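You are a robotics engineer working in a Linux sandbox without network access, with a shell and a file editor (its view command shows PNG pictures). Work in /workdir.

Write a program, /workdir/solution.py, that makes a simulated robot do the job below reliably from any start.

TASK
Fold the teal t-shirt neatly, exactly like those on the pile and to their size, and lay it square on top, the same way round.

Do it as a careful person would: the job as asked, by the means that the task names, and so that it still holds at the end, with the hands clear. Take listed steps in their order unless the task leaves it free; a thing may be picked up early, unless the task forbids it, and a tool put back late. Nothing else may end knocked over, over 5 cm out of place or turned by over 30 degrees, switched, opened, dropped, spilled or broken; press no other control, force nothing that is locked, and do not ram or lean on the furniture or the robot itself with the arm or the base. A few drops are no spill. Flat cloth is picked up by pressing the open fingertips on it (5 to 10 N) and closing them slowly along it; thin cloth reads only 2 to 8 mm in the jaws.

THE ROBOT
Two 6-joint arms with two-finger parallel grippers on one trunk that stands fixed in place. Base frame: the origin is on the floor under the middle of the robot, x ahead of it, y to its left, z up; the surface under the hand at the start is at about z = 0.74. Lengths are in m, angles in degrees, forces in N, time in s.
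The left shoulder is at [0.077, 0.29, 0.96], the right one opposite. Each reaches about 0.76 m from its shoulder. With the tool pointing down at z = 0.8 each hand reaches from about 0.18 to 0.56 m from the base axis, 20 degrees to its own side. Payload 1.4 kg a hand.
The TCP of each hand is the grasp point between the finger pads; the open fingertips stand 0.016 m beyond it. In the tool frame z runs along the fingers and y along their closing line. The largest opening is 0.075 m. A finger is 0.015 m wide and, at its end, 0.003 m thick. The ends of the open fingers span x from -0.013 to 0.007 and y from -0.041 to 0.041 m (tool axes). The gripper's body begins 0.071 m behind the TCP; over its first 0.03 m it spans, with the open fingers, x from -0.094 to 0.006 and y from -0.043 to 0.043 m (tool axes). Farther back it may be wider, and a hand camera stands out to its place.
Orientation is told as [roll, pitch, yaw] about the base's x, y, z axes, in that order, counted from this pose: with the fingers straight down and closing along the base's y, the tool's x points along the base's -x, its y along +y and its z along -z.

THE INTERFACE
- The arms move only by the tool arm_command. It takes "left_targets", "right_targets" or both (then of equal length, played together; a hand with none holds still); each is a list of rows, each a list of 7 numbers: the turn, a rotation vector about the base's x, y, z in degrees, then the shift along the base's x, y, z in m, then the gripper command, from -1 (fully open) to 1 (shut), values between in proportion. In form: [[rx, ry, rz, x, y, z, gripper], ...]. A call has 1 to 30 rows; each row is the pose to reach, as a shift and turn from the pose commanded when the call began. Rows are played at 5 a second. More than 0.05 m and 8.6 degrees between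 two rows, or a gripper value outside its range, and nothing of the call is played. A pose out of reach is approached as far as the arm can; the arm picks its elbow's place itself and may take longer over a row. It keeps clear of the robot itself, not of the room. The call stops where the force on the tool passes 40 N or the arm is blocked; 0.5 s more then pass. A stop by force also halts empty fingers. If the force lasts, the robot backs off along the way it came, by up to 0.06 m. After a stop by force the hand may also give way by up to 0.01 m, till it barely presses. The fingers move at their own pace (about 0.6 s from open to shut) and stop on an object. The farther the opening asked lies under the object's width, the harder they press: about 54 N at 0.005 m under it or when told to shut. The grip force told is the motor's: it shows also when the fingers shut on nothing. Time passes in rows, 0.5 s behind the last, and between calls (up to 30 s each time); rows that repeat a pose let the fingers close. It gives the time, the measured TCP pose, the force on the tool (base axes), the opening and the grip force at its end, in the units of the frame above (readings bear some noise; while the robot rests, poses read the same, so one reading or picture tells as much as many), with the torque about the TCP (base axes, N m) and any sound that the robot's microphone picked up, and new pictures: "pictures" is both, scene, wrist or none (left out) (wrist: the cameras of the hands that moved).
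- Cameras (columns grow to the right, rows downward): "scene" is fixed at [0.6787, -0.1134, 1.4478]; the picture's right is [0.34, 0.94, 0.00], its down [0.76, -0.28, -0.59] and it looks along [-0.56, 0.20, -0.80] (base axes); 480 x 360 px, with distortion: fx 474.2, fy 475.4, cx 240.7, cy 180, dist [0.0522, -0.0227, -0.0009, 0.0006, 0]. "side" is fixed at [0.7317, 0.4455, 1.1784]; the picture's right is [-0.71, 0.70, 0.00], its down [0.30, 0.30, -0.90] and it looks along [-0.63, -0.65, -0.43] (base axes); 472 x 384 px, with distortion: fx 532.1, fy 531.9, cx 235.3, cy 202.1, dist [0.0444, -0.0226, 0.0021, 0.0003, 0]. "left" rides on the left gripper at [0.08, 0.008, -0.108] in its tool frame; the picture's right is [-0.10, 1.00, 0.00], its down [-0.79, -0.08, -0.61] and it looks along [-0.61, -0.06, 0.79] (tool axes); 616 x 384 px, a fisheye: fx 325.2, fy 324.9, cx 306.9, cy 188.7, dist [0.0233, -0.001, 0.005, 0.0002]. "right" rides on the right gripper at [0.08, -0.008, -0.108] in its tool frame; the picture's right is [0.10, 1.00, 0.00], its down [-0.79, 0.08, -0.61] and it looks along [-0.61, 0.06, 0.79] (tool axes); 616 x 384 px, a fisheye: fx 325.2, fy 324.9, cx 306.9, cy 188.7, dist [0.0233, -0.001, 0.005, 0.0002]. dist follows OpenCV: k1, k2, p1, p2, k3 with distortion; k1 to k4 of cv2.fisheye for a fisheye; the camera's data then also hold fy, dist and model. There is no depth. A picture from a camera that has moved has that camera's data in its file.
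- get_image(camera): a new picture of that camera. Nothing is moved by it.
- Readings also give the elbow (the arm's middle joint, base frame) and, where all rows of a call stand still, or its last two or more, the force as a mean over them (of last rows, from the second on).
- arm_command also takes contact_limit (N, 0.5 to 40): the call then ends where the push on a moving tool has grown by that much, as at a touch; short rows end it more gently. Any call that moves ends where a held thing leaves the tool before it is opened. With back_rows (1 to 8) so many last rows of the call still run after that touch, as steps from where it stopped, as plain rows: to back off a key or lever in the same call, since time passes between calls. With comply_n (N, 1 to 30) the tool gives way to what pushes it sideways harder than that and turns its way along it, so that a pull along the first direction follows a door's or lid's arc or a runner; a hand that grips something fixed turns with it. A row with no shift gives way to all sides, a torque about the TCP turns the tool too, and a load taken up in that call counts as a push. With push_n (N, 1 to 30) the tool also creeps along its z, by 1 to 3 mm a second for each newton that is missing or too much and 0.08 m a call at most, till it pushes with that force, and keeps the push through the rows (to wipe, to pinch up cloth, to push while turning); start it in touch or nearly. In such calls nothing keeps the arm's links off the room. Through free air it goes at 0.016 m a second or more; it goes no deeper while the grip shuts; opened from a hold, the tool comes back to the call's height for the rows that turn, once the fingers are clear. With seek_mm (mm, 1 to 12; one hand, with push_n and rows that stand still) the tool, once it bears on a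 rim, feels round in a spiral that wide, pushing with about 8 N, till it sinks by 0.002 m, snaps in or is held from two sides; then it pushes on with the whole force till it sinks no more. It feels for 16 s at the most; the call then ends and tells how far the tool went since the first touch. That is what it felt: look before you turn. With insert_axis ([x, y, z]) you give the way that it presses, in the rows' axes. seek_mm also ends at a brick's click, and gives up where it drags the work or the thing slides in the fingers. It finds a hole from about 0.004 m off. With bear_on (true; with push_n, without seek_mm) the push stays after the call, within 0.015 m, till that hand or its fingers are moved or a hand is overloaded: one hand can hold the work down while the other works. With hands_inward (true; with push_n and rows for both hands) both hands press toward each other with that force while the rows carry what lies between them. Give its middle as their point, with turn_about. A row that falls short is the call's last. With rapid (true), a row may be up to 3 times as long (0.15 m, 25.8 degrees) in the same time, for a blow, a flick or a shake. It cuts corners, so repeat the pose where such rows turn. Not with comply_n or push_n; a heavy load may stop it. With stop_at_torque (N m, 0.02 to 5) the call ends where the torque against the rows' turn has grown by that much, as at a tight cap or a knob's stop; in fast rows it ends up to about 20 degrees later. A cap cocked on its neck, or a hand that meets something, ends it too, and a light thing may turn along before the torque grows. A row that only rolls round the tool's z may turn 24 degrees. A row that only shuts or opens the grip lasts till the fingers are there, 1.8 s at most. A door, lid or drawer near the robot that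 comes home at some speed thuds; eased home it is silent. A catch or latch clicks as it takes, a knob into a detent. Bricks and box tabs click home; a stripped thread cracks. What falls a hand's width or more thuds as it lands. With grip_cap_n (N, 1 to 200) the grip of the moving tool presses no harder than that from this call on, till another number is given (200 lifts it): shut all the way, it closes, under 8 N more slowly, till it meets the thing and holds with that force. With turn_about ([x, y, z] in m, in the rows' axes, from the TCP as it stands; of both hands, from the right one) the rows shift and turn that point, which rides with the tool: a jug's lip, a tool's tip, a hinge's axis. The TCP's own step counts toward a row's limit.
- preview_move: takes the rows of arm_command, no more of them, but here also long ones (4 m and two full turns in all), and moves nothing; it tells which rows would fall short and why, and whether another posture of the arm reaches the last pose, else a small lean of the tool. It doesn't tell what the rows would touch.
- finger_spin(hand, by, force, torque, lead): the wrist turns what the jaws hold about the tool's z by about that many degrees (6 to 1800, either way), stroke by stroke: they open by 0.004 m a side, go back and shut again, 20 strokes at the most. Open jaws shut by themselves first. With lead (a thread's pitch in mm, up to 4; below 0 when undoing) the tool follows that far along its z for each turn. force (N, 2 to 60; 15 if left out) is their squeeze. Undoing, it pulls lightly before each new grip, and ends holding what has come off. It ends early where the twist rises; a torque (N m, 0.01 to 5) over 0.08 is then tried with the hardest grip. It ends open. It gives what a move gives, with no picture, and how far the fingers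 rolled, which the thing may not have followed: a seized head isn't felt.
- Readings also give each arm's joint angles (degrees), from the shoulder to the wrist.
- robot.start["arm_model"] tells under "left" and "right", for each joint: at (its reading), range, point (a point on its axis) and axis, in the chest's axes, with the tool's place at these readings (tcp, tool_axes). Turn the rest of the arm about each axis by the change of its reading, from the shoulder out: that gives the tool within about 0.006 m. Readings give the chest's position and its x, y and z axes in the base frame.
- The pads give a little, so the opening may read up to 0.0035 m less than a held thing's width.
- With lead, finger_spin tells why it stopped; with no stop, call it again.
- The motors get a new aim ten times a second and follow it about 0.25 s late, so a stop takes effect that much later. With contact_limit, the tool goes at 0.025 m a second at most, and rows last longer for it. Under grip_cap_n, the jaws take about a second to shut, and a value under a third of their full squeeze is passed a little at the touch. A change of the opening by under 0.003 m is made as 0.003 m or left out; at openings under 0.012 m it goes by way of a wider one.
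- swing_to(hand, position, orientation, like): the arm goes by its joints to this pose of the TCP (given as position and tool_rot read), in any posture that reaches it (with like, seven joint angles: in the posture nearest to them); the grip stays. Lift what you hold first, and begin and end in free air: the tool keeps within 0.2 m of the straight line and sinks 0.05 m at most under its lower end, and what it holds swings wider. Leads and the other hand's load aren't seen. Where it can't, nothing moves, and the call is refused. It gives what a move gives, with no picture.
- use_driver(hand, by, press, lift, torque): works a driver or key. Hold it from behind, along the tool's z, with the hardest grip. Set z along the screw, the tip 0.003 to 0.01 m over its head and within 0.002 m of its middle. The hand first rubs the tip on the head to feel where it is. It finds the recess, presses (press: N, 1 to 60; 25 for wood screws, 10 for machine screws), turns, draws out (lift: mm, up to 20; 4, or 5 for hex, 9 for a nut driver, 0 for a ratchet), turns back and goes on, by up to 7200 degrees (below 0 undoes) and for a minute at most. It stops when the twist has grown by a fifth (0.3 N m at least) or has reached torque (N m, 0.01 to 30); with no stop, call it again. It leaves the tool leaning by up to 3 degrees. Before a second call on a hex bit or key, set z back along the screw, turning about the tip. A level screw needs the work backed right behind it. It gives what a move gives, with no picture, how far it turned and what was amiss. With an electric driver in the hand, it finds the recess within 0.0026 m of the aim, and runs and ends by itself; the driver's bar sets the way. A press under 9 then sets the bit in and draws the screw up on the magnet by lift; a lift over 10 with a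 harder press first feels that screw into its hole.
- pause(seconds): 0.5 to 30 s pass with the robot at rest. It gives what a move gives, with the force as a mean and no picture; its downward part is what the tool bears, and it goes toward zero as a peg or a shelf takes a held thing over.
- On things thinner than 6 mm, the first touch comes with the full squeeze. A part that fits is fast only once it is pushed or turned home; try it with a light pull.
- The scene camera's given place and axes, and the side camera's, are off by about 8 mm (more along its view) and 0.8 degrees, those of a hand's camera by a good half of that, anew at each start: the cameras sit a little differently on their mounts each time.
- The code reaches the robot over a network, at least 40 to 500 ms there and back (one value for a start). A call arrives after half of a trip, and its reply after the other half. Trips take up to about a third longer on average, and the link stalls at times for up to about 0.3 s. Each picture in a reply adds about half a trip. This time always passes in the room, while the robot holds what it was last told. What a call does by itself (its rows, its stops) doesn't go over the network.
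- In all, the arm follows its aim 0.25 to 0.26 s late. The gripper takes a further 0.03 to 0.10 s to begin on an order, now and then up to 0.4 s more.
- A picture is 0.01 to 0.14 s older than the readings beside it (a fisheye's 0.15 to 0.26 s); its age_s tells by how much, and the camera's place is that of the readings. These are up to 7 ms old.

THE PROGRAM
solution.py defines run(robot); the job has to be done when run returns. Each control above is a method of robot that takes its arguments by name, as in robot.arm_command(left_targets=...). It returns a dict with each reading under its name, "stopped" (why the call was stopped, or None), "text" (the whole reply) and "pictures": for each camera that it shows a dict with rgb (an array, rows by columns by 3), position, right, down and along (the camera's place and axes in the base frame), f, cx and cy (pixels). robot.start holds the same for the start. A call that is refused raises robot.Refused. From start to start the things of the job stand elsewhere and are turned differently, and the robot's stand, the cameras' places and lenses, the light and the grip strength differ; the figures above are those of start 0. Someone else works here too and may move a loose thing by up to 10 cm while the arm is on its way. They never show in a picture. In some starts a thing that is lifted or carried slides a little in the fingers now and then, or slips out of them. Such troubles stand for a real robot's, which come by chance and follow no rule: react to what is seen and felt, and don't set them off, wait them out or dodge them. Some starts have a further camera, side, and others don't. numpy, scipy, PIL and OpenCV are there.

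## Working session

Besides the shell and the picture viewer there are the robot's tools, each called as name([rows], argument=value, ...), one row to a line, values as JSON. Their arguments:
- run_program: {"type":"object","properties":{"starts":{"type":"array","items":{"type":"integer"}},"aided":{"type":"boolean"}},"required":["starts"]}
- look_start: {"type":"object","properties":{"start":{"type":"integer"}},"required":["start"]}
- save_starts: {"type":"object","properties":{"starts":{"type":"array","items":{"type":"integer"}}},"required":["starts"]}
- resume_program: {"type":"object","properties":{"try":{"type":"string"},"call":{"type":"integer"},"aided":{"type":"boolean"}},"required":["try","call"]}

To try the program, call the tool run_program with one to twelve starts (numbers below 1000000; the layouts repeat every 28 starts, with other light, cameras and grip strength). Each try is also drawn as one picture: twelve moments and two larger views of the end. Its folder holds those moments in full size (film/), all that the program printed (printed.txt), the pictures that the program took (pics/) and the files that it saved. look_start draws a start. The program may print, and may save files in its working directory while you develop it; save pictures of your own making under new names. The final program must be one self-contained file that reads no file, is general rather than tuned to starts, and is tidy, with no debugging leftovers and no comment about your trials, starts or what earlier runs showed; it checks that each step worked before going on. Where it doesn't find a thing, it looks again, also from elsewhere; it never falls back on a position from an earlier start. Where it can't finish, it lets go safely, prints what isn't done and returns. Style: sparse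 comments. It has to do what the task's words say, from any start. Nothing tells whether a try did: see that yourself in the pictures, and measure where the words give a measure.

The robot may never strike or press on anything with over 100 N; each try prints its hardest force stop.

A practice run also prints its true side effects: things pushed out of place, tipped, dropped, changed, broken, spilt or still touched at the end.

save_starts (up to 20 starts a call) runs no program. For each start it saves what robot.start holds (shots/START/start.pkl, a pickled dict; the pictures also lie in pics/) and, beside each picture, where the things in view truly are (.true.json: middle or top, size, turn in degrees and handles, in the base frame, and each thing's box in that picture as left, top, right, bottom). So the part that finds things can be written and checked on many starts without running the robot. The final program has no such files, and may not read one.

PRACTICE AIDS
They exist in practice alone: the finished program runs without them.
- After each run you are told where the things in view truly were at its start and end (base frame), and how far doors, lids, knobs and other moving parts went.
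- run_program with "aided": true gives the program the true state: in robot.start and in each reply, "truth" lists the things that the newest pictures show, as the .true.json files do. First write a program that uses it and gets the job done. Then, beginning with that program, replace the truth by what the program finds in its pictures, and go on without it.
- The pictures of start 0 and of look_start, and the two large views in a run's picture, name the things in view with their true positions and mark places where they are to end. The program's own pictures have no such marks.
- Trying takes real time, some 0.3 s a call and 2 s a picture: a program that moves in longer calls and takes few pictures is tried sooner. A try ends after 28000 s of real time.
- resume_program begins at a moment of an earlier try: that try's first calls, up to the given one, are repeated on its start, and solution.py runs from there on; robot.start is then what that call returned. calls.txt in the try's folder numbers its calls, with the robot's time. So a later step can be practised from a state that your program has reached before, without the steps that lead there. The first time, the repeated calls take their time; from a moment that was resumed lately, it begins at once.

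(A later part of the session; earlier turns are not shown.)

```bash
cd /workdir/dev && wc -l *.py && cat job.py
```

```text
    24 alt.py
    42 base0.py
    28 cam.py
   134 common.py
   396 core.py
    46 devlog.py
    11 drag.py
    24 e1.py
    12 e10.py
    10 e11.py
    17 e12.py
    18 e13.py
    23 e2.py
    44 e3.py
    47 e4.py
    53 e5.py
    16 e6.py
    36 e7.py
    11 e8.py
    24 e9.py
     4 ed.py
    12 grid.py
    21 gw.py
    21 hem.py
    43 hooks.py
   405 job.py
    30 kin.py
    29 laid.py
    23 lib.py
     7 mk.py
   194 motion.py
    17 ori.py
   113 pile.py
    13 raw.py
    21 reach.py
    13 replay.py
     9 sc.py
    14 score.py
    26 seg.py
    13 sheets.py
    13 side.py
    12 sizes.py
    17 st.py
    19 stg.py
   113 survey.py
    14 sw.py
    10 t1.py
    14 t10.py
    17 t11.py
    10 t12.py
    45 t2.py
    28 t3.py
    33 t4.py
    23 t5.py
    12 t6.py
    27 t7.py
    17 t8.py
    16 t9.py
     1 var.py
    20 wid.py
  2505 total


# ---------------------------------------------------------------- making room

CUFF = np.array([0.325, 0.218])  # where the inner finger presses to pinch a sleeve
HAND_ROOM = box(0.40, 0.52)
NEAREST_PINCH = 0.27  # nearer than this the hands meet the robot's own stand


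def strain(robot, table, pile, places, angle, slack=0.0):
    """How far the arms must stretch to fold a shirt with its hem at each place; infinite without room for it."""
    def at(points):
        return places[:, None] + Frame(0, 0, angle).world(points)

    border = np.vstack([np.linspace(a, b, 12) for a, b in zip(HAND_ROOM, np.roll(HAND_ROOM, -1, 0))])
    beside = np.abs(pile.frame.local(at(border)) - [pile.size[0] / 2, 0]) - pile.size / 2
    room = ((np.linalg.norm(np.maximum(beside, 0), axis=2).min(1) > 0.03 - slack)
            & (table.depth(at(PATTERN)).min(1) > 0.025 - slack)
            & (at([[0.04, 0.075], [0.04, -0.075]])[..., 0].min(1) > NEAREST_PINCH + 0.012 - slack))
    cost = 0.01 * angle ** 2
    for hand, side in SIDE.items():
        spots = at(np.array([CUFF, [CUFF[0], -0.02], [0.37, 0.075]]) * [1, side])
        cost = cost + (np.maximum(np.linalg.norm(spots - robot.arms[hand].points[0, :2], axis=2) - 0.47, 0) ** 2).sum(1)
    return np.where(room, cost, np.inf)


def best_place(robot, table, pile, shirt):
    """A frame with room to fold in, within easy reach and not far from the shirt."""
    places = Frame(0, 0, 0).grid(np.arange(0.2, 0.42, 0.005), np.arange(-0.25, 0.25, 0.01), 0)[..., :2].reshape(-1, 2)
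    best = np.inf, None
    for angle in np.radians(np.arange(-20, 21, 2)):
        way = places + Frame(0, 0, angle).world([0.22, 0]) - shirt.frame.world([0.22, 0])
        costs = (strain(robot, table, pile, places, angle) + 0.12 * np.linalg.norm(way, axis=1)
                 + 0.04 * abs(wrap(angle - shirt.frame.angle)))
        if costs.min() < best[0]:
            best = costs.min(), Frame(*places[costs.argmin()], angle)
    if best[1] is None:
        raise Unfinished("there is no room to fold the shirt")
    return best


def touching(robot, hand, frame, u, v, yaw=0, least=0):
    """A pose with both fingertips on the cloth that leans no more than it takes to get there; None if out of reach."""
    poses = (Aim(frame.at(u, v, TABLE + 0.001 + 0.005 * np.sin(np.radians(lean))), frame.tool(yaw, lean))
             for lean in range(least, 43, 3))
    return next((aim for aim in poses if robot.reaches(hand, aim)), None)


def each(aims, shift=0.0, rows=1, **changes):
    return {**{hand: aim.but(shift, **changes) for hand, aim in aims.items()}, "rows": rows}


def hovering(robot, aims):
    return {hand: robot.near(hand, aim.but(0.07 * UP)) for hand, aim in aims.items()}


def approach(robot, shirt, aims):
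    """Brings the hands over their aims; False if the shirt is no longer under them."""
    return robot.travel(hovering(robot, aims)) and shirt.still_there(robot.views(*aims))


def handholds(robot, shirt, goal):
    """Spots for the left and right hand from which the shirt is drawn to the goal with the least cloth pushed ahead."""
    cloth = Frame(0, 0, 0).grid(np.arange(0.01, 0.44, 0.02), np.arange(-0.25, 0.26, 0.02), 0)
    cloth = cloth[covered(cloth, shirt.shape)][:, :2]
    way = shirt.frame.local(goal.world(cloth)) - cloth
    way /= np.linalg.norm(way, axis=1)[:, None] + 1e-9
    friction = np.r_[way.mean(0), (cloth[:, 0] * way[:, 1] - cloth[:, 1] * way[:, 0]).mean()]

    def pushed(pair):
        (a, b), (c, d) = pair
        pulls = (np.linalg.pinv([[1, 0, 1, 0], [0, 1, 0, 1], [-b, a, -d, c]]) @ friction).reshape(2, 2)
        sizes = np.linalg.norm(pulls, axis=1) + 1e-9
        ahead = pair + np.arange(0, 0.5, 0.01)[:, None, None] * pulls / sizes[:, None]
        return sizes @ (covered(ahead, shirt.shape).sum(0) + 5)

    @functools.cache
    def poses(hand, u, v):
        return [f.at(u, v)[0] > NEAREST_PINCH and touching(robot, hand, f, u, v) for f in (shirt.frame, goal)]

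    pairs = [np.array([[a, 0.11], [b, -0.11]]) for a, b in itertools.product((0.04, 0.08, 0.14, 0.22, 0.29, 0.36), repeat=2)]
    for pair in sorted(pairs, key=pushed):
        start, end = (dict(zip(HANDS, aims)) for aims in zip(*(poses(hand, *spot) for hand, spot in zip(HANDS, pair))))
        if all([*start.values(), *end.values()]):
            return pair, start, end
    raise Unfinished("the shirt lies out of reach")


def slide(robot, shirt, goal):
    """Presses the shirt with both open hands and slides it to a frame; False if it was no longer under them."""
    spots, start, end = handholds(robot, shirt, goal)
    note("slide", spots.ravel(), (shirt.frame.local(goal.origin) * 1e3).round(), np.degrees(goal.angle - shirt.frame.angle).round())  # dev
    apart = (spots - spots.mean(0)) / np.linalg.norm(spots[0] - spots[1])
    taut = {hand: end[hand].but(goal.axes[:, :2] @ (0.008 * out)) for hand, out in zip(HANDS, apart)}
    if not approach(robot, shirt, start):
        return False
    robot.move(each(start, 0.007 * UP, 2), each(start, rows=2, press=5), {},
               each(taut, rows=int(shirt.frame.gap(goal, spots) / 0.015) + 2, press=5), {})
    now = {hand: robot.aims[hand].but(press=0) for hand in HANDS}
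    robot.move(each(now, 0.005 * UP, 2), each(now, 0.08 * UP))
    return True


# ---------------------------------------------------------------- folding

def pinch(robot, shirt, aims, outward, span, force=6):
    """Presses one finger of each hand on its aim and draws the other up to it from outward; False if any holds nothing."""
    wide = {hand: aim.but(outward[hand] * span / 2, opening=span) for hand, aim in aims.items()}
    shut = {hand: aim.but(outward[hand] * 0.002, opening=0) for hand, aim in aims.items()}
    if not approach(robot, shirt, wide):
        return False
    done = robot.move(each(wide, 0.006 * UP, 3), each(wide, rows=2, press=force), {}, each(shut, rows=4, press=force), {"rows": 2})
    if done and all(robot.holds(hand) for hand in aims):
        return True
    robot.move(each(wide, rows=3), each(wide, 0.08 * UP))
    return False


def swing(robot, starts, ends, height, rows, fullness):
    """Carries the pinches over in an arc."""
    legs = []
    for t in np.linspace(0, 1, rows + 1)[1:]:
        k = (t + (1 - np.cos(t * np.pi)) / 2) / 2
        legs.append({})
        for hand, start in starts.items():
            aim = start.toward(ends[hand], k).but(opening=0)
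            rise = (ends[hand].tip[2] - start.tip[2]) * (min(1, 3.5 * t) - k)
            legs[-1][hand] = aim.but(UP * (rise + height * abs(np.sin(t * np.pi)) ** fullness))
    return robot.move(*legs, pace=0.048)


def let_go(robot, onward, sweep, opening, lift=0.08):
    """Opens the pinches and strokes their tufts flat with the trailing finger."""
    aims = {hand: robot.aims[hand].but(opening=opening, press=0) for hand in onward}
    for shift, up, rows in ((opening / 2 - 0.002, 0, 2), (sweep, 0, 3), (sweep - 0.01, lift, 3)):
        yield {**{hand: aim.but(onward[hand] * shift + up * UP) for hand, aim in aims.items()}, "rows": rows}


def fold_side(robot, shirt, pile, hand):
    """Takes a sleeve by its cuff and lays that side of the shirt over the back."""
    side, frame = SIDE[hand], shirt.frame
    outward = side * frame.axes[:, 1]
    start = touching(robot, hand, frame, CUFF[0], side * CUFF[1])
    if start is None:
        raise Unfinished(f"the {hand} hand cannot reach the sleeve")
    crease = pile.size[1] / 2 + P.get("vf", 0.006)
    end = start.but(tip=frame.at(CUFF[0] + P.get("du", 0.01), side * (2 * crease - CUFF[1]), TABLE + (P.get("z1", 0.014) if hand == "left" else P.get("z2", 0.014))))
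    for sweep in (0.045, 0.03, 0.01):
        farthest = robot.stretched(hand, end.but(-outward * sweep))
        if farthest:
            break
    else:
        raise Unfinished(f"the {hand} hand cannot reach across the shirt")
    note("side", hand, sweep, farthest.axes[2, 2].round(2))  # dev
    if pinch(robot, shirt, {hand: start}, {hand: outward}, 0.044):
        swing(robot, {hand: start}, {hand: end.but(axes=farthest.axes)}, P.get("sH", 0.035), P.get("sn", 10), 0.6)
        robot.move(*let_go(robot, {hand: -outward}, sweep, 0.02))


def fold_hem(robot, shirt, pile):
    """Takes the hem in both hands and lays it on the shoulders."""
    frame, (hem, low, high, _) = shirt.frame, shirt.sizes
    onward, bite = frame.axes[:, 0], P.get("d", 0.04)
    crease = NECK - pile.size[0] - P.get("long", 0.006)
    starts, ends = {}, {}
    for hand, side in SIDE.items():
        starts[hand] = touching(robot, hand, frame, hem + bite, side * (low - P.get("inset", 0.018)), -90 * side, P.get("lean", 33))
        if starts[hand] is None:
            raise Unfinished(f"the {hand} hand cannot reach the hem")
        ends[hand] = starts[hand].but(tip=frame.at(2 * crease - hem - bite - 0.036, side * (high - P.get("inset2", 0.02)), TABLE + P.get("zend", 0.027)))
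        tilts = (ends[hand].tilted(-frame.axes[:, 1], tilt) for tilt in range(P.get("tilt", 0), 50, 3))
        ends[hand] = next((aim for aim in tilts if robot.reaches(hand, aim.but(0.04 * onward))), None)
        if ends[hand] is None:
            raise Unfinished(f"the {hand} hand cannot reach the shoulders")
    if pinch(robot, shirt, starts, dict.fromkeys(HANDS, -onward), bite + P.get("out", 0.014), 5):
        swing(robot, starts, ends, P.get("H", 0.12), 14, 0.7)
        robot.move(*let_go(robot, dict.fromkeys(HANDS, onward), 0.04, P.get("op", 0.03)))
        return Shirt("packet", frame, (crease, low, high, 0))
    return shirt


# ---------------------------------------------------------------- onto the pile

# Ways of the held edge: distance toward the collar, height and the tool's tilt.
FLIP_LIFT = ((.04, .03, 10), (.01, .13, 5))
FLIP_DRAPE = ((.24, .235, 5), (.23, .19, 10), (.19, .12, 20), (.13, .06, 20), (.07, .035, 20), (.025, .02, 15))
CARRY_LIFT = ((.04, .03, 35), (.05, .10, 60), (.07, .2, 65), (.09, .29, 65))
CARRY_DRAPE = ((.28, .24, 60), (.265, .19, 60), (.205, .11, 55), (.13, .06, 45), (.07, .035, 40), (.025, .02, 35))
CARRY_LEAVE = ((.01, .02, 35), (-.015, .02, 35), (-.005, .12, 25))
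NEAREST_TIP = 0.2


def shove_path(robot, shirt, hand, goal):
    """Poses of the open hand on the packet's middle on its way to a goal; None if out of reach."""
    way, spin = goal.middle - shirt.middle, goal.frame.angle - shirt.frame.angle
    frames = [shirt.placed(shirt.middle + t * way, shirt.frame.angle + t * spin).frame for t in np.linspace(0, 1, 7)]
    best = np.inf, None
    for yaw in range(-180, 180, 15):
        ends = [touching(robot, hand, frame, shirt.centre, 0, yaw) for frame in frames[::6]]
        path = [None] if None in ends else [touching(robot, hand, frame, shirt.centre, 0, yaw) for frame in frames]
        if None not in path:
            rolls = np.array([robot.arms[hand].solve(aim.tcp, aim.axes)[0][5] for aim in path])
            if np.abs(np.diff(rolls)).max() < 1.5:
                best = min(best, (max(aim.axes[2, 2] for aim in path) + 0.1 * np.abs(rolls).max(), path), key=lambda pair: pair[0])
    return best[1]


def shove(robot, shirt, hand, goal):
    """Presses the packet with one open hand and slides and turns it toward a goal; gives it as it should then lie."""
    spin = wrap(goal.frame.angle - shirt.frame.angle)
    spins = sorted((spin, spin - 2 * np.pi * np.sign(spin)), key=abs)[:1 + (abs(spin) > 2.5)]
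    easy = np.array([0.37, 0.01 * SIDE[hand], TABLE])
    halts = [(goal.middle, angle) for angle in spins] + [(easy, angle) for angle in spins + [spin / 2, 0]]
    for middle, angle in halts:
        goal = shirt.placed(middle, shirt.frame.angle + angle)
        path = shove_path(robot, shirt, hand, goal)
        if path:
            break
    else:
        raise Unfinished("the folded shirt lies out of reach")
    note("shove", (middle * 1e3).round(), np.degrees(angle).round(), [int(np.degrees(np.arccos(min(1, -a.axes[2, 2])))) for a in path])  # dev
    path = [aim.but(P.get("thick", 0.008) * UP, press=P.get("pf", 3)) for aim in path]
    if not approach(robot, shirt, {hand: path[0].but(press=0)}):
        return shirt
    robot.move({hand: path[0].but(0.02 * UP, press=0), "rows": 2}, {hand: path[0], "rows": 3}, {},
               *[{hand: aim} for aim in path[1:]], {}, pace=0.02)
    now = robot.aims[hand].but(press=0)
    robot.move({hand: now.but(0.01 * UP), "rows": 2}, {hand: robot.near(hand, now.but(0.09 * UP))})
    return goal


def take_edge(robot, shirt, frames, yaws, span, least, slant):
    """Grips the packet's edge at frames that point into it; False if a hand holds nothing."""
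    behind, wide, shut = {}, {}, {}
    for hand, frame in frames.items():
        onward, across = frame.axes[:, 0], frame.axes[:, 1]
        for tilt, lean in itertools.product(range(slant, -1, -5), range(least, 43, 3)):
            closing = turn(-np.radians(tilt) * across) @ onward
            bite = 0.85 * span * closing @ onward
            tool = Aim(frame.at(0, 0, CLOTH + 0.005 * np.sin(np.radians(lean))), frame.tool(yaws[hand], lean)).tilted(-across, tilt)
            if robot.reaches(hand, tool) and robot.reaches(hand, tool.but(onward * bite)):
                break
        else:
            raise Unfinished("the folded shirt lies out of reach")
        wide[hand], shut[hand] = tool.but(closing * span / 2 - 0.003 * onward, opening=span), tool.but(onward * bite, opening=0)
        behind[hand] = wide[hand].but(-0.012 * onward)
        note("pick", hand, tilt, lean)  # dev
    if not approach(robot, shirt, behind):
        return False
    done = robot.move(each(behind, 0.008 * UP, 3), each(behind, rows=2, press=3), each(wide, rows=2, press=3), {},
                      each(shut, rows=5, press=3), {"rows": 2})
    if done and all(robot.holds(hand) for hand in frames):
        return True
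    robot.move(each(wide, rows=3), each(behind, 0.1 * UP))
    return False


def trailing(robot, hand, frame, yaw, lean, u, z, wanted, floor=TABLE, spare=0.0):
    """A pose over a frame's axis that the hand reaches, tilted along that axis as near to the wanted angle as can be."""
    choices = sorted(itertools.product(range(-60, 71, 5), range(-40, 41, 5), (0, 0.01, 0.02, 0.03)),
                     key=lambda c: abs(c[0] - wanted) + 2 * abs(c[1]) + 2000 * c[2])
    back = spare * (UP / 2 - frame.axes[:, 0])
    for tilt, more, rise in choices:
        aim = Aim(frame.at(u, 0, z + rise), frame.tool(yaw, lean + more), 0).tilted(-frame.axes[:, 1], tilt)
        if all(pose.clears_stand and robot.reaches(hand, pose, floor) for pose in (aim, aim.but(back))):
            return aim
    raise Unfinished(f"the {hand} hand cannot reach {frame.at(u, 0, z).round(2)}")


def convey(robot, hands, *legs, pace=0.04):
    """Moves with the cloth in hand; where that fails it puts the cloth down and gives False."""
    if robot.move(*legs, pace=pace) and all(robot.holds(hand) for hand in hands):
        return True
    robot.release()
    return False


def turn_over(robot, shirt, goal):
    """Lifts the packet by its far, folded edge with both hands and lays it on its other face."""
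    crease, inset = shirt.sizes[0], shirt.sizes[1] - P.get("cin", 0.03)
    frames = {hand: shirt.frame.moved(crease, -side * inset) for hand, side in SIDE.items()}
    ends = {hand: goal.frame.moved(crease, side * inset) for hand, side in SIDE.items()}
    legs = [{hand: trailing(robot, hand, frames[hand], 90 * side, 33, u, TABLE + z, tilt) for hand, side in SIDE.items()}
            for u, z, tilt in FLIP_LIFT]
    legs += [{hand: trailing(robot, hand, ends[hand], -90 * side, 33, u, TABLE + z, tilt, spare=0.04 * (u < 0.05))
              for hand, side in SIDE.items()} for u, z, tilt in FLIP_DRAPE]
    if not (take_edge(robot, shirt, frames, {hand: 90 * side for hand, side in SIDE.items()}, 0.06, 33, 10)
            and convey(robot, HANDS, *legs)):
        return shirt
    robot.move(*let_go(robot, dict.fromkeys(HANDS, -goal.frame.axes[:, 0]), 0.035, 0.035))
    return goal


def drift(robot, shirt, frame, watcher):
    """How far aside and askew of a frame the packet has come down, as the free hand's camera shows it."""
    views = views_over(robot, frame.at(0.16, 0, TABLE + 0.02), watcher)
    robot.fly({watcher: resting(watcher)})
    crease, pinched = shirt.sizes[0], frame.moved(-0.1, 0).world(box(0.15, 0.4))
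    fit = fit_shape(rims(views, shirt.level, pinched), both_sides, frame.moved(-crease, 0), shirt.sizes,
                    (0.001, 0.004, 0.004, 0.003), shirt.level - CLOTH)
    if fit is None:
        return 0.0, 0.0
    SHOTS["reh"] = np.hstack([rect(v, frame, shirt.level + .01, -0.04, 0.27, 0.14, 0.001, [frame.local(fit[0].world(both_sides(*fit[1])))]) for v in views[:P.get("nr", 1)]])  # dev
    note("DRIFT", (frame.local(fit[0].at(crease, 0)) * 1e3).round(), np.degrees(fit[0].angle - frame.angle).round(1), (fit[1] * 1e3).round(), (np.array(shirt.sizes) * 1e3).round())  # dev
    return frame.local(fit[0].at(crease, 0))[1], fit[0].angle - frame.angle


def carry(robot, shirt, pile, hand):
    """Lifts the packet by its folded edge and drapes it onto the pile, collar first; False if it did not get there."""
    crease, collar = shirt.sizes[0], shirt.sizes[3]
    yaw = 90 if pile.frame.local(robot.arms[hand].points[0])[1] < 0 else -90
    aside = -np.sign(yaw) * P.get("gx", 0.008)  # the fingers widen to one side of their tips
    place = shirt.frame.moved(crease, 0, P.get("col", 1) * collar / (NECK - crease))

    def legs(way, frame, level):
        frame = frame.moved(0, aside)
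        nearest = (NEAREST_TIP - frame.origin[0]) / frame.axes[0, 0]
        return [{hand: trailing(robot, hand, frame, yaw, 0, max(u, nearest), level + z, tilt, level)} for u, z, tilt in way]

    def lay(frame, level):
        drape = legs(CARRY_DRAPE, frame, level)
        note("tilts", yaw, [int(np.degrees(np.arcsin(a[hand].axes[:, 2] @ frame.axes[:, 0])).round()) for a in drape])  # dev
        return (convey(robot, [hand], *legs(CARRY_LIFT, place, TABLE), {"rows": 2})
                and convey(robot, [hand], drape[0], {"rows": 8}, pace=0.025)
                and spy(robot, hand, frame, "hang")  # dev
                and convey(robot, [hand], *drape[1:], pace=0.049)
                and spy(robot, hand, frame, "laid")  # dev
                )

    if not (take_edge(robot, shirt, {hand: place.moved(0, aside)}, {hand: yaw}, 0.074, 0, 15) and lay(place, TABLE)):
        return False
    offset, skew = np.array(drift(robot, shirt, place, "left" if hand == "right" else "right")) * P.get("gain", 0.85)
    goal = pile.frame.moved((pile.size[0] - NECK + crease) / 2 + P.get("back", -0.006), -offset, -skew - P.get("bias", 0.02))
    if not lay(goal, pile.top):
        return False
    robot.move(*[each(leg, rows=3, opening=0.035) for leg in legs(CARRY_LEAVE, goal, pile.top)])
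    return True


def check_stack(robot, pile):
    """Raises Unfinished unless the print on top lies as the pile's own did, one shirt higher."""
    views = views_over(robot, pile.middle + 0.02 * UP)
    top = level_of(views, pile.middle)
    ending(robot, pile, views)  # dev
    likeness, frame = pile.find_print(views, top)
    off = frame.gap(pile.frame, box(*pile.size))
    note("CHECK", round(likeness, 2), round(top - pile.top, 3), (pile.frame.local(frame.at(pile.size[0] / 2, 0)) * 1e3 - [pile.size[0] * 500, 0]).round(), np.degrees(frame.angle - pile.frame.angle).round(), round(off, 3))  # dev
    if top < pile.top + 0.012 or likeness < 0.45:
        raise Unfinished("the shirt does not lie smooth on top of the pile")
    if off > 0.03:
        raise Unfinished(f"the shirt lies {off * 100:.0f} cm out of line with the pile")


def fold_and_stack(robot):
    frame, views = survey(robot)
    shirt = Shirt("flat", frame)
    pile = find_pile(robot, views, shirt.outline)
    table = Table(views, shirt.outline)
    slides, hand, side = 0, side_of(pile.middle), SIDE[side_of(pile.middle)]
    front = next((x for x in np.arange(0.24, 0.3, 0.005) if table.depth(np.array([x, 0])) > 0), 0.24)
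    note("front", front)  # dev
    for _ in range(18):
        shirt = locate(robot, pile, shirt)
        note("SHIRT", shirt.stage, (shirt.middle[:2] * 1e3).round(), np.degrees(shirt.frame.angle).round(1), (np.array(shirt.sizes) * 1e3).round())  # dev
        if shirt.stage == P.get("stop"):  # dev
            return  # dev
        if shirt.stage == "flat":
            least, goal = best_place(robot, table, pile, shirt)
            if slides < 3 and strain(robot, table, pile, shirt.frame.origin[None, :2], shirt.frame.angle, 0.012)[0] > least + 0.015:
                if slide(robot, shirt, goal):
                    shirt, slides = Shirt("flat", goal), slides + 1
            else:
                fold_side(robot, shirt, pile, "left")
        elif shirt.stage == "one side":
            fold_side(robot, shirt, pile, "right")
        elif shirt.stage == "strip":
            shirt = fold_hem(robot, shirt, pile)
        else:
            face_down = shirt.placed([front + 0.11, 0.02 * side], side * np.radians(170))
            face_up = shirt.placed([front + 0.16, 0.02 * side], -side * np.radians(32))
            goal, play = (face_up, 0.17) if shirt.turned else (face_down, 0.35)
            if abs(wrap(shirt.frame.angle - goal.frame.angle)) > play or np.linalg.norm(goal.middle - shirt.middle) > 0.05:
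                shirt = shove(robot, shirt, side_of(shirt.middle), goal)
            elif not shirt.turned:
                shirt = turn_over(robot, shirt, face_up)
            else:
                pile = (measure_pile(views_over(robot, pile.middle), pile.middle, shirt.outline)
                        or find_pile(robot, [], shirt.outline))
                if carry(robot, shirt, pile, hand):
                    return check_stack(robot, pile)
    raise Unfinished("too many steps had to be repeated")


def run(robot):
    hands = Robot(robot)
    try:
        fold_and_stack(hands)
        print("The t-shirt lies folded on the pile.")
    except (Unfinished, robot.Refused) as trouble:
        print(f"The t-shirt is not folded and stacked as asked: {trouble}")
    try:
        hands.release()
        hands.travel({hand: resting(hand) for hand in HANDS})
    except (Unfinished, robot.Refused) as trouble:
        print(f"The hands are not back at rest: {trouble}")
```

View /tmp/g.png

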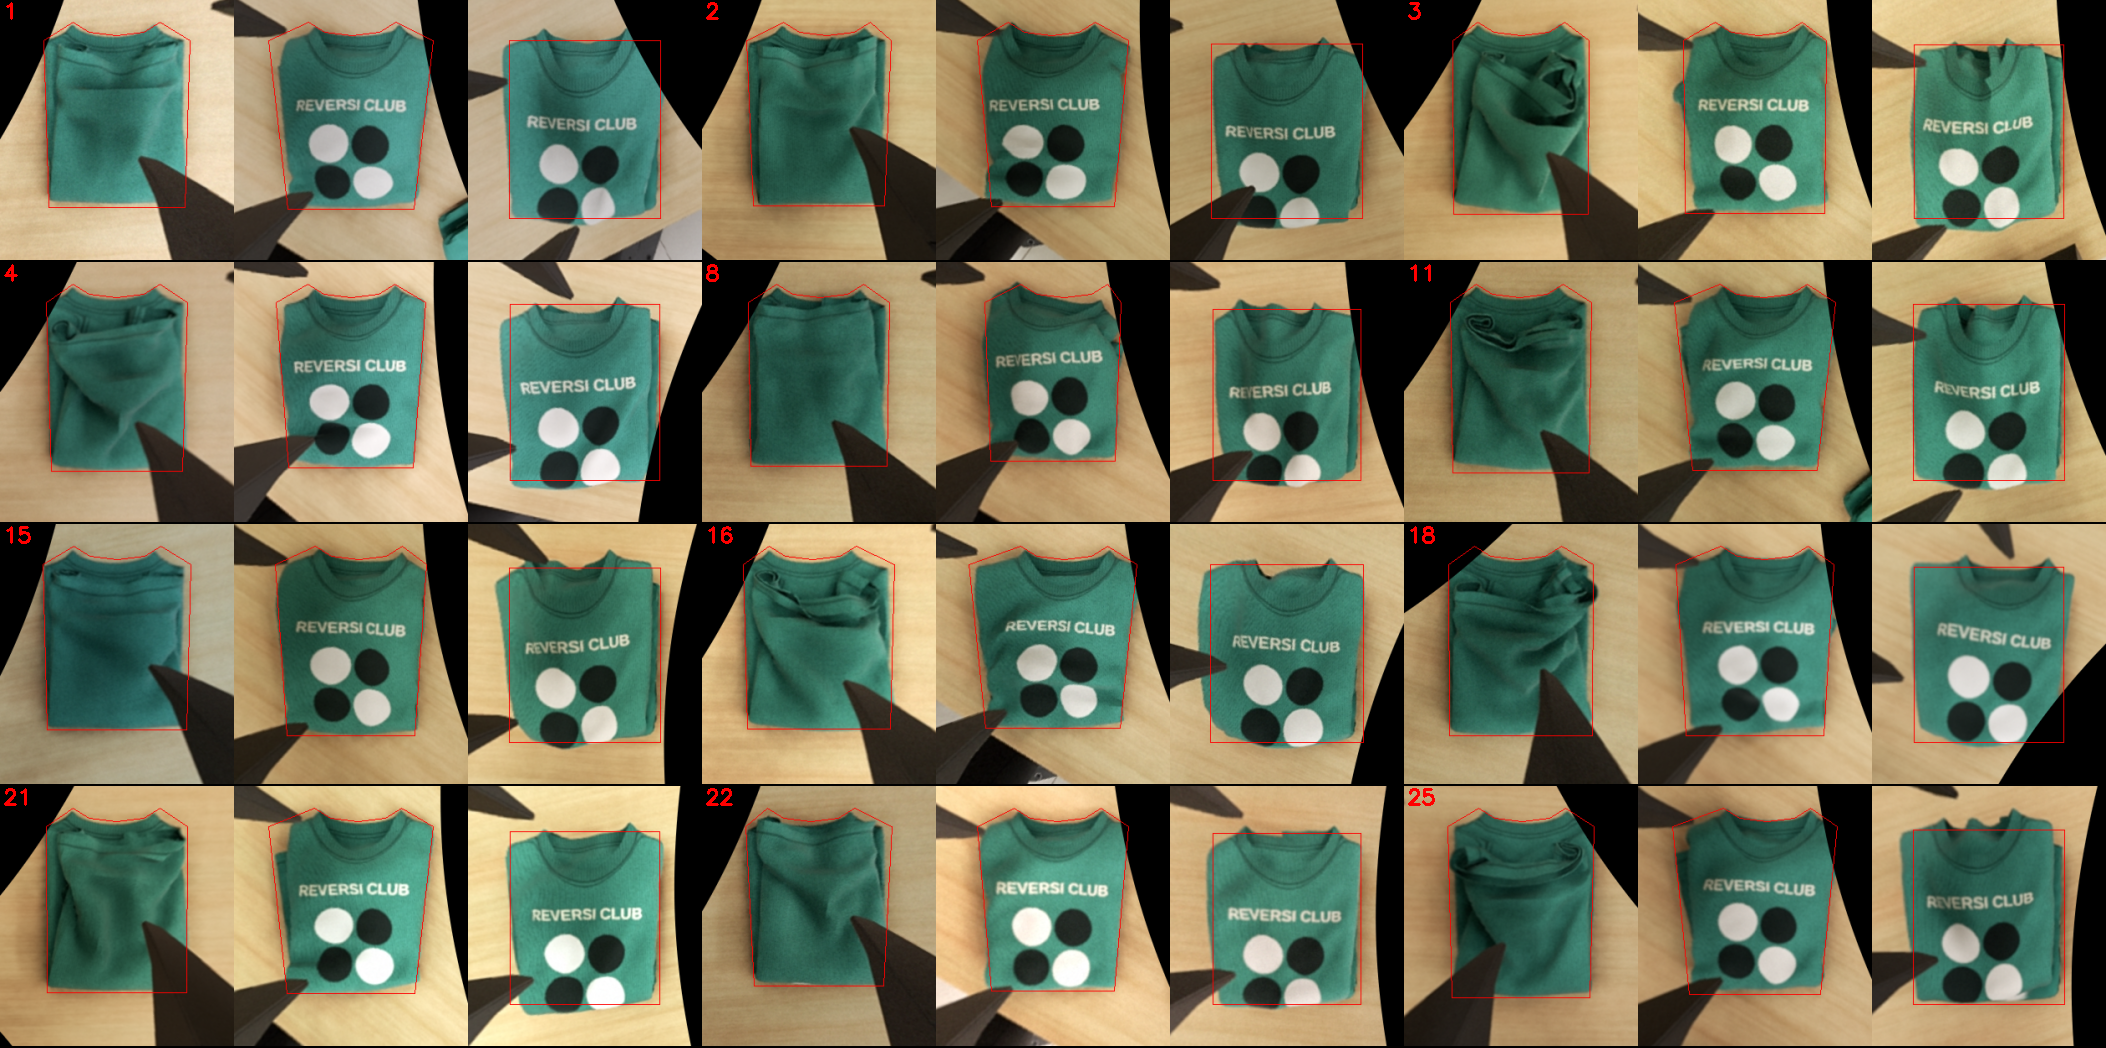

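```bash
cd /workdir/dev && cat core.py
```

```text
"""Fold the teal t-shirt like those on the pile and lay it on top of them."""
import functools
import itertools

import cv2
import numpy as np
from scipy.optimize import least_squares
from scipy.spatial.transform import Rotation

HANDS = ("left", "right")
SIDE = {"left": 1, "right": -1}
UP = np.array([0.0, 0.0, 1.0])
TOOL_DOWN = np.diag([-1.0, 1.0, -1.0])
TABLE = 0.74
CLOTH = TABLE + 0.002
TIP = 0.016
FULL_OPENING = 0.075
JOINTS = [0, 1, 3, 4, 5, 6]
JOINT_STIFFNESS = np.array([80.0, 80.0, 80.0, 10.0, 10.0, 10.0])

# The shirt's left half: u runs from the hem to the collar, v to the left.
HALF_PATTERN = np.array([[0, .1665], [.260, .165], [.245, .2045], [.332, .2585], [.342, .253],
                         [.397, .153], [.429, .074], [.443, .052], [.431, .033], [.427, 0]])
PATTERN = np.vstack([HALF_PATTERN, HALF_PATTERN[-2::-1] * [1, -1]])
SHOULDER, NECK = 0.421, 0.427
FOLDED = np.array([0.21, 0.18])


class Unfinished(Exception):
    pass


# ---------------------------------------------------------------- geometry

def turn(vector):
    return Rotation.from_rotvec(vector).as_matrix()


def turn_vector(matrix):
    return Rotation.from_matrix(matrix).as_rotvec()


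def orientation(roll, pitch, yaw):
    return Rotation.from_euler("xyz", [roll, pitch, yaw], degrees=True).as_matrix() @ TOOL_DOWN


def wrap(angle):
    return (angle + np.pi) % (2 * np.pi) - np.pi


def nearest_edge(points, polygon):
    """Signed distance to a clockwise polygon (outside positive) and the outward normal there."""
    step = np.roll(polygon, -1, 0) - polygon
    rel = points[:, None] - polygon
    along = np.clip((rel * step).sum(2) / (step * step).sum(1), 0, 1)
    off = rel - along[..., None] * step
    beside = (rel[..., 1] < 0) != (rel[..., 1] < step[:, 1])
    ahead = (rel[..., 1] * step[:, 0] - rel[..., 0] * step[:, 1]) * step[:, 1] > 0
    inside = (beside & ahead).sum(1) % 2 == 1
    k = np.linalg.norm(off, axis=2).argmin(1)
    off, step = off[np.arange(len(points)), k], step[k]
    normal = np.c_[-step[:, 1], step[:, 0]] / np.linalg.norm(step, axis=1)[:, None]
    return np.linalg.norm(off, axis=1) * np.where(inside, -1, 1), normal


def box(length, width):
    return np.array([[0, width / 2], [length, width / 2], [length, -width / 2], [0, -width / 2]])


class Frame:
    """A place and heading on the table."""

    def __init__(self, x, y, angle):
        self.origin, self.angle = np.array([x, y, 0.0]), angle
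        self.axes = turn(angle * UP)

    def at(self, u, v, z=TABLE):
        return self.origin + self.axes @ [u, v, z]

    def world(self, local):
        return np.asarray(local) @ self.axes[:2, :2].T + self.origin[:2]

    def local(self, points):
        return (np.asarray(points)[..., :2] - self.origin[:2]) @ self.axes[:2, :2]

    def grid(self, u, v, z):
        u, v = np.meshgrid(u, v, indexing="ij")
        return np.dstack([self.world(np.dstack([u, v])), np.full_like(u, z)])

    def moved(self, u, v, angle=0.0):
        return Frame(*self.at(u, v)[:2], self.angle + angle)

    def tool(self, yaw=0.0, lean=0.0, roll=0.0):
        """Tool orientation in degrees: lean is about the closing line, roll about the finger's width."""
        return self.axes @ orientation(roll, -lean, yaw)

    def gap(self, other, points):
        return np.linalg.norm(self.world(points) - other.world(points), axis=1).max()


# ---------------------------------------------------------------- arms

class Arm:
    """Kinematics of one arm, as its motors read and as it truly stands."""

    # Joint offsets, shift of the base, turn and shift of the camera on its mount.
    SPREAD = np.array([.012, .02, .02, .05, .04, .05] + [.015] * 3 + [.008] * 3 + [.004] * 3)

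    def __init__(self, start, hand):
        model, chest = start["arm_model"][hand], np.array(start["chest position"])
        self.hand = hand
        self.home = np.radians(model["at"])[JOINTS]
        self.range = np.radians(model["range"])[JOINTS] + [0.035, -0.035]
        self.range[2, 0] = np.radians(38)  # a straighter elbow upsets the arm
        self.points = np.array(model["point"])[JOINTS] + chest
        self.axes = np.array(model["axis"], float)[JOINTS]
        self.axes /= np.linalg.norm(self.axes, axis=1)[:, None]
        self.tcp = np.array(model["tcp"]) + chest
        self.tool = Rotation.from_matrix(np.array(model["tool_axes"]).T).as_matrix()
        self.errors = np.zeros(15)
        picture = start["pictures"][hand]
        position, axes = self.forward(self.joints(start))[:2]
        self.mount = axes.T @ (picture["position"] - position), axes.T @ picture_axes(picture)

    def joints(self, reply):
        return np.radians(reply[self.hand + "_joint angles"])[JOINTS]

    def forward(self, q):
        """TCP, tool axes and Jacobian for joint angles."""
        axes, shift, points, directions = np.eye(3), np.zeros(3), [], []
        for point, axis, step in zip(self.points, self.axes, turn(self.axes * (q - self.home)[:, None])):
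            points.append(axes @ point + shift)
            directions.append(axes @ axis)
            shift, axes = shift + axes @ (point - step @ point), axes @ step
        tcp = axes @ self.tcp + shift
        return tcp, axes @ self.tool, np.vstack([np.cross(directions, tcp - points).T, np.transpose(directions)])

    def true_pose(self, q, errors=None):
        errors = self.errors if errors is None else errors
        position, axes, _ = self.forward(q + errors[:6])
        return position + errors[6:9], axes

    def true_mount(self, errors):
        return self.mount[0] + errors[12:15], turn(errors[9:12]) @ self.mount[1]

    def camera(self, q, errors=None):
        errors = self.errors if errors is None else errors
        position, axes = self.true_pose(q, errors)
        shift, tilt = self.true_mount(errors)
        return position + axes @ shift, axes @ tilt

    def solve(self, position, axes, q=None):
        """Joint readings at which the tool truly has this pose, and the miss in place and turn; the turn yields first."""
        if q is None:
            out = position - self.points[0]
            q = np.array([np.arctan2(out[1], out[0]) * self.axes[0, 2], 0.4, 1.7, 0.7, np.pi / 2, 0])
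        for i in range(30):
            here, facing, jacobian = self.forward(q + self.errors[:6])
            miss = np.r_[position - here - self.errors[6:9], turn_vector(axes @ facing.T)]
            weight = np.repeat([1, 0.2 if i < 14 else 0.04], 3)
            if np.linalg.norm(weight * miss) < 1e-4:
                break
            jacobian = jacobian * weight[:, None]
            pull = jacobian.T @ (weight * miss)
            jacobian[:, np.where(pull > 0, q >= self.range[:, 1], q <= self.range[:, 0])] = 0
            step = np.linalg.solve(jacobian.T @ jacobian + 5e-5 * np.eye(6), jacobian.T @ (weight * miss))
            q = np.clip(q + step * 0.4 / max(0.4, np.abs(step).max()), *self.range.T)
        return q, np.linalg.norm(miss[:3]), np.linalg.norm(miss[3:])

    def one_row(self, start, end):
        (here, before, _), (there, after, _) = self.forward(start), self.forward(end)
        return np.linalg.norm(there - here) < 0.0495 and np.linalg.norm(turn_vector(after @ before.T)) < np.radians(8.3)

    def reaches(self, position, axes):
        return max(self.solve(position, axes)[1:]) < 0.005


# ---------------------------------------------------------------- pictures

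def picture_axes(picture):
    return Rotation.from_matrix(np.array([picture[k] for k in ("right", "down", "along")]).T).as_matrix()


class View:
    """A hand camera's picture with the camera's true pose."""

    def __init__(self, reply, arm):
        picture = reply["pictures"][arm.hand]
        self.arm, self.q, self.rgb = arm, arm.joints(reply), picture["rgb"]
        self.focal = np.array([picture["f"], picture["fy"]])
        self.centre = np.array([picture["cx"], picture["cy"]])
        self.lens = np.r_[np.asarray(picture["dist"])[::-1], 1]
        r, g, b = np.moveaxis(cv2.GaussianBlur(self.rgb.astype(np.float32), (0, 0), 0.8), 2, 0)
        self.teal = (g - r > 0.16 * (g + r) + 3) & (g > 0.85 * b)
        self.grey, self.warmth = (r + g + b) / 3, (r - b) / (r + b + 1)
        self.wood = (self.warmth > 0.07) & (r > g) & (r > 45)
        self.wood_warmth, bright = (np.percentile(kind[self.wood], 75) if self.wood.any() else 1 for kind in (self.warmth, r))
        self.bare = self.wood & (self.warmth > 0.6 * self.wood_warmth) & (r > 0.45 * bright)
        self.rim = self.rays(self.rim_pixels())

    @property
    def position(self):
        return self.arm.camera(self.q)[0]

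    @property
    def axes(self):
        return self.arm.camera(self.q)[1]

    def rays(self, pixels):
        m = (pixels - self.centre) / self.focal
        radius = np.linalg.norm(m, axis=1) + 1e-12
        angle = radius
        for _ in range(6):
            angle = radius / np.polyval(self.lens, angle ** 2)
        return np.c_[m * (np.sin(angle) / radius)[:, None], np.cos(angle)]

    def pixels(self, local):
        radius = np.linalg.norm(local[..., :2], axis=-1) + 1e-12
        angle = np.arctan2(radius, local[..., 2])
        return local[..., :2] * (angle * np.polyval(self.lens, angle ** 2) / radius)[..., None] * self.focal + self.centre

    def sample(self, image, points):
        """An image's values at a grid of points in the room; 0 out of sight."""
        pixels = self.pixels((points - self.position) @ self.axes).astype(np.float32)
        return cv2.remap(image.astype(np.float32), pixels[..., 0], pixels[..., 1], cv2.INTER_LINEAR)

    def rim_at(self, z):
        """Where the rays along the cloth's rim meet a level, and the way there from the camera."""
        rays = self.rim @ self.axes.T
        rays = rays[rays[:, 2] < -0.2]
        way = rays * (z - self.position[2]) / rays[:, 2:]
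        return self.position + way, way

    def rim_pixels(self):
        """Sub-pixel points where teal cloth borders on the wooden table."""
        mask = cv2.morphologyEx(self.teal.astype(np.uint8), cv2.MORPH_OPEN, np.ones((3, 3), np.uint8))
        contours = [c[:, 0] for c in cv2.findContours(mask, cv2.RETR_EXTERNAL, cv2.CHAIN_APPROX_NONE)[0] if len(c) > 60]
        if not contours:
            return np.zeros((0, 2))
        points = np.vstack(contours)[::3]
        soft = cv2.GaussianBlur(mask.astype(np.float32), (0, 0), 2.0)
        outward = -np.stack([cv2.Sobel(soft, cv2.CV_32F, *d)[points[:, 1], points[:, 0]] for d in ((1, 0), (0, 1))], 1)
        outward /= np.linalg.norm(outward, axis=1)[:, None] + 1e-9
        steps = np.arange(-3, 6.01, 0.5)
        lines = (points[:, None] + steps[:, None] * outward[:, None]).astype(np.float32)

        def across(image):
            return cv2.remap(image.astype(np.float32), lines[..., 0], lines[..., 1], cv2.INTER_LINEAR)

        good = (across(self.wood)[:, -4:].min(1) > 0.5) & (across(self.teal)[:, 0] > 0.5)
        red = across(cv2.GaussianBlur(self.rgb[..., 0].astype(np.float32), (0, 0), 0.6))
        low, high = red[:, :3].mean(1, keepdims=True), red[:, -4:].mean(1, keepdims=True)
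        edge = steps[-1] + 0.25 - 0.5 * np.clip((red - low) / np.maximum(high - low, 10), 0, 1).sum(1)
        return (points + edge[:, None] * outward)[good]

    def fingertips(self):
        """Pairs of an open fingertip's place in the tool frame and the ray on which it is seen."""
        light = cv2.GaussianBlur(self.rgb.max(2).astype(np.float32), (0, 0), 0.7)
        found = []
        for y in (-0.040, 0.040):
            tip = np.array([0.0045, y, TIP])
            column, row = self.pixels((tip - self.arm.mount[0]) @ self.arm.mount[1]).astype(int) - 40
            window = light[row:row + 90, column:column + 80]
            dark, behind = np.percentile(window, 5), np.percentile(window[:10], 30)
            labels = cv2.connectedComponents((window < (dark + behind) / 2).astype(np.uint8))[1]
            rows, columns = np.nonzero(labels == np.bincount(labels[-1][labels[-1] > 0], minlength=2).argmax())
            if behind > 2 * dark and len(rows) and rows.min() > 3:
                pixel = [columns[rows <= rows.min() + 2].mean() + column, rows.min() + row - 0.5]
                found.append((tip, self.rays(np.array([pixel]))[0]))
        return found


def table_grid(step, z):
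    return Frame(0, 0, 0).grid(np.arange(0, 1, step), np.arange(-0.85, 0.85, step), z)


def covered(grid, polygon, margin=0.0):
    return nearest_edge(grid[..., :2].reshape(-1, 2), polygon)[0].reshape(grid.shape[:-1]) < margin


class Cover:
    """A map of one level: 1 where the views show teal cloth, -1 where the table, 0 where neither."""

    STEP = 0.006

    def __init__(self, views, z, leave_out=None):
        self.grid = table_grid(self.STEP, z)
        teal, bare = (sum(v.sample(getattr(v, kind), self.grid) for v in views) for kind in ("teal", "bare"))
        self.cloth = (teal - bare) / np.maximum(teal + bare, 1)
        if leave_out is not None:
            self.cloth[covered(self.grid, leave_out, 0.02) & (self.cloth > 0)] = 0

    def find(self, polygon, degrees):
        """The frame in which a polygon best covers cloth with bare table round it, and a score up to 1."""
        size, middle = 57, (polygon.min(0) + polygon.max(0)) / 2
        cloth, best = np.pad(self.cloth, size).astype(np.float32), (None, -np.inf)
        for angle in np.radians(degrees):
            corners = Frame(0, 0, angle).world(polygon - middle) / self.STEP + size
            inside = cv2.fillPoly(np.zeros((2 * size + 1,) * 2, np.uint8), [np.int32(corners[:, ::-1].round())], 1)
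            kernel = 2.0 * inside - cv2.dilate(inside, cv2.getStructuringElement(cv2.MORPH_ELLIPSE, (11, 11)))
            scores = cv2.matchTemplate(cloth, kernel.astype(np.float32), cv2.TM_CCORR) / np.abs(kernel).sum()
            i, j = np.unravel_index(scores.argmax(), scores.shape)
            if scores[i, j] > best[1]:
                best = Frame(*self.grid[i, j, :2], angle).moved(*-middle), scores[i, j]
        return best

    def misfit(self, polygon):
        """The area of bare table inside a polygon and of cloth round it."""
        off = nearest_edge(self.grid[..., :2].reshape(-1, 2), polygon)[0].reshape(self.cloth.shape)
        wrong = (off < -0.01) & (self.cloth < -0.5) | (off > 0.01) & (off < 0.2) & (self.cloth > 0.5)
        return wrong.sum() * self.STEP ** 2


def rims(views, z, leave_out=None):
    points, way = (np.concatenate(part) for part in zip(*(v.rim_at(z) for v in views)))
    keep = slice(None) if leave_out is None else ~covered(points, leave_out, 0.015)
    return points[keep], way[keep]


def fit_shape(rim, outline, frame, sizes=(), slack=(), thickness=0.0, top_only=False):
    """Fits a frame and the sizes of outline(*sizes) to rim points; None if there are too few."""
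    points, way = rim
    off, outward = nearest_edge(frame.local(points), outline(*sizes))
    near = np.abs(off) < 0.05
    across = (outward * (way @ frame.axes)[:, :2]).sum(1)
    if top_only:
        near &= across > 0.03
    points, noise = points[near], (0.001 + 0.004 * np.linalg.norm(way, axis=1) + thickness * np.abs(across / way[:, 2]))[near]
    if len(points) < 40:
        return None

    def misses(x):
        off = nearest_edge(Frame(*x[:3]).local(points), outline(*x[3:]))[0]
        return np.r_[off / noise, (x[3:] - sizes) / slack]

    x, play = np.r_[frame.origin[:2], frame.angle, sizes], np.r_[1, 1, 1, 7 * np.array(slack)]
    bounds = x - play, x + play
    for scale in (5, 1.5):
        x = least_squares(misses, x, bounds=bounds, loss="cauchy", f_scale=scale, x_scale=0.01, max_nfev=25).x
    return Frame(*x[:3]), x[3:]


# ---------------------------------------------------------------- calibration on the flat shirt

def camera_over_shirt(view, shirt):
    """The camera's pose in the shirt's frame from the outline alone, with its weight; None if too little fits."""
    position, axes = shirt.axes.T @ (view.position - shirt.origin), shirt.axes.T @ view.axes
    prior, drift = np.diag([1 / .06 ** 2] * 3 + [1 / .04 ** 2] * 3), np.zeros(6)
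    for scale in np.r_[np.geomspace(0.04, 0.003, 14), [0.003] * 4]:
        rays = view.rim @ axes.T
        rays = rays[rays[:, 2] < -0.15]
        if len(rays) < 50:
            return None
        reach = (CLOTH - position[2]) / rays[:, 2]
        off, normal = nearest_edge((position + rays * reach[:, None])[:, :2], PATTERN)
        slope = np.c_[normal, -(normal * rays[:, :2]).sum(1) / rays[:, 2]]
        gain = 1 / (reach * np.linalg.norm(slope, axis=1))
        jacobian = np.c_[np.cross(rays, slope) * reach[:, None], slope] * gain[:, None]
        off = off * gain
        weight = 1 / (1 + (off / scale) ** 2) ** 2 / scale ** 2
        information = jacobian.T @ (jacobian * weight[:, None])
        step = -np.linalg.solve(information + prior, jacobian.T @ (off * weight) + prior @ drift)
        position, axes, drift = position + step[3:], turn(step[:3]) @ axes, drift + step
    if (np.abs(off) < 0.004).sum() < max(50, 0.35 * len(off)):
        return None
    spread = np.linalg.inv(information + 0.01 * prior) + np.diag([.003 ** 2] * 3 + [.001 ** 2] * 3)
    return position, axes, np.linalg.cholesky(np.linalg.inv(spread)).T


def calibrate(arms, views, shirt):
    """Fits both arms' errors and the shirt's frame to the views; None if they disagree."""
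    sightings = [(view, pose) for view in views if (pose := camera_over_shirt(view, shirt))]
    tips = [(view.arm.hand, *pair) for view in views for pair in view.fingertips()]

    def misses(x):
        errors, frame = dict(zip(HANDS, x[:30].reshape(2, 15))), Frame(*x[30:])
        parts = []
        for view, (position, axes, weight) in sightings:
            here, facing = view.arm.camera(view.q, errors[view.arm.hand])
            turned = turn_vector(frame.axes.T @ facing @ axes.T)
            parts.append(weight @ np.r_[turned, frame.axes.T @ (here - frame.origin) - position])
        mounts = {hand: arms[hand].true_mount(errors[hand]) for hand in HANDS}
        for hand, tip, ray in tips:
            parts.append(np.cross(mounts[hand][1] @ ray, tip - mounts[hand][0]) / 0.001)
        return np.concatenate(parts + [errors[hand] / Arm.SPREAD for hand in HANDS])

    x = np.r_[np.zeros(30), shirt.origin[:2], shirt.angle]
    fit = least_squares(misses, x, loss="soft_l1", f_scale=2.0, x_scale=0.01, max_nfev=15)
    errors = np.linalg.norm(fit.fun[:6 * len(sightings)].reshape(-1, 6), axis=1)
    agreeing = [view.arm.hand for (view, _), error in zip(sightings, errors) if error < 6]
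    note("calibration", errors.round(1))  # dev
    if min(agreeing.count(hand) for hand in HANDS) < 3 or (errors > 15).sum() > 1:
        return None
    for hand, errors in zip(HANDS, fit.x[:30].reshape(2, 15)):
        arms[hand].errors = errors
    return Frame(*fit.x[30:])
```

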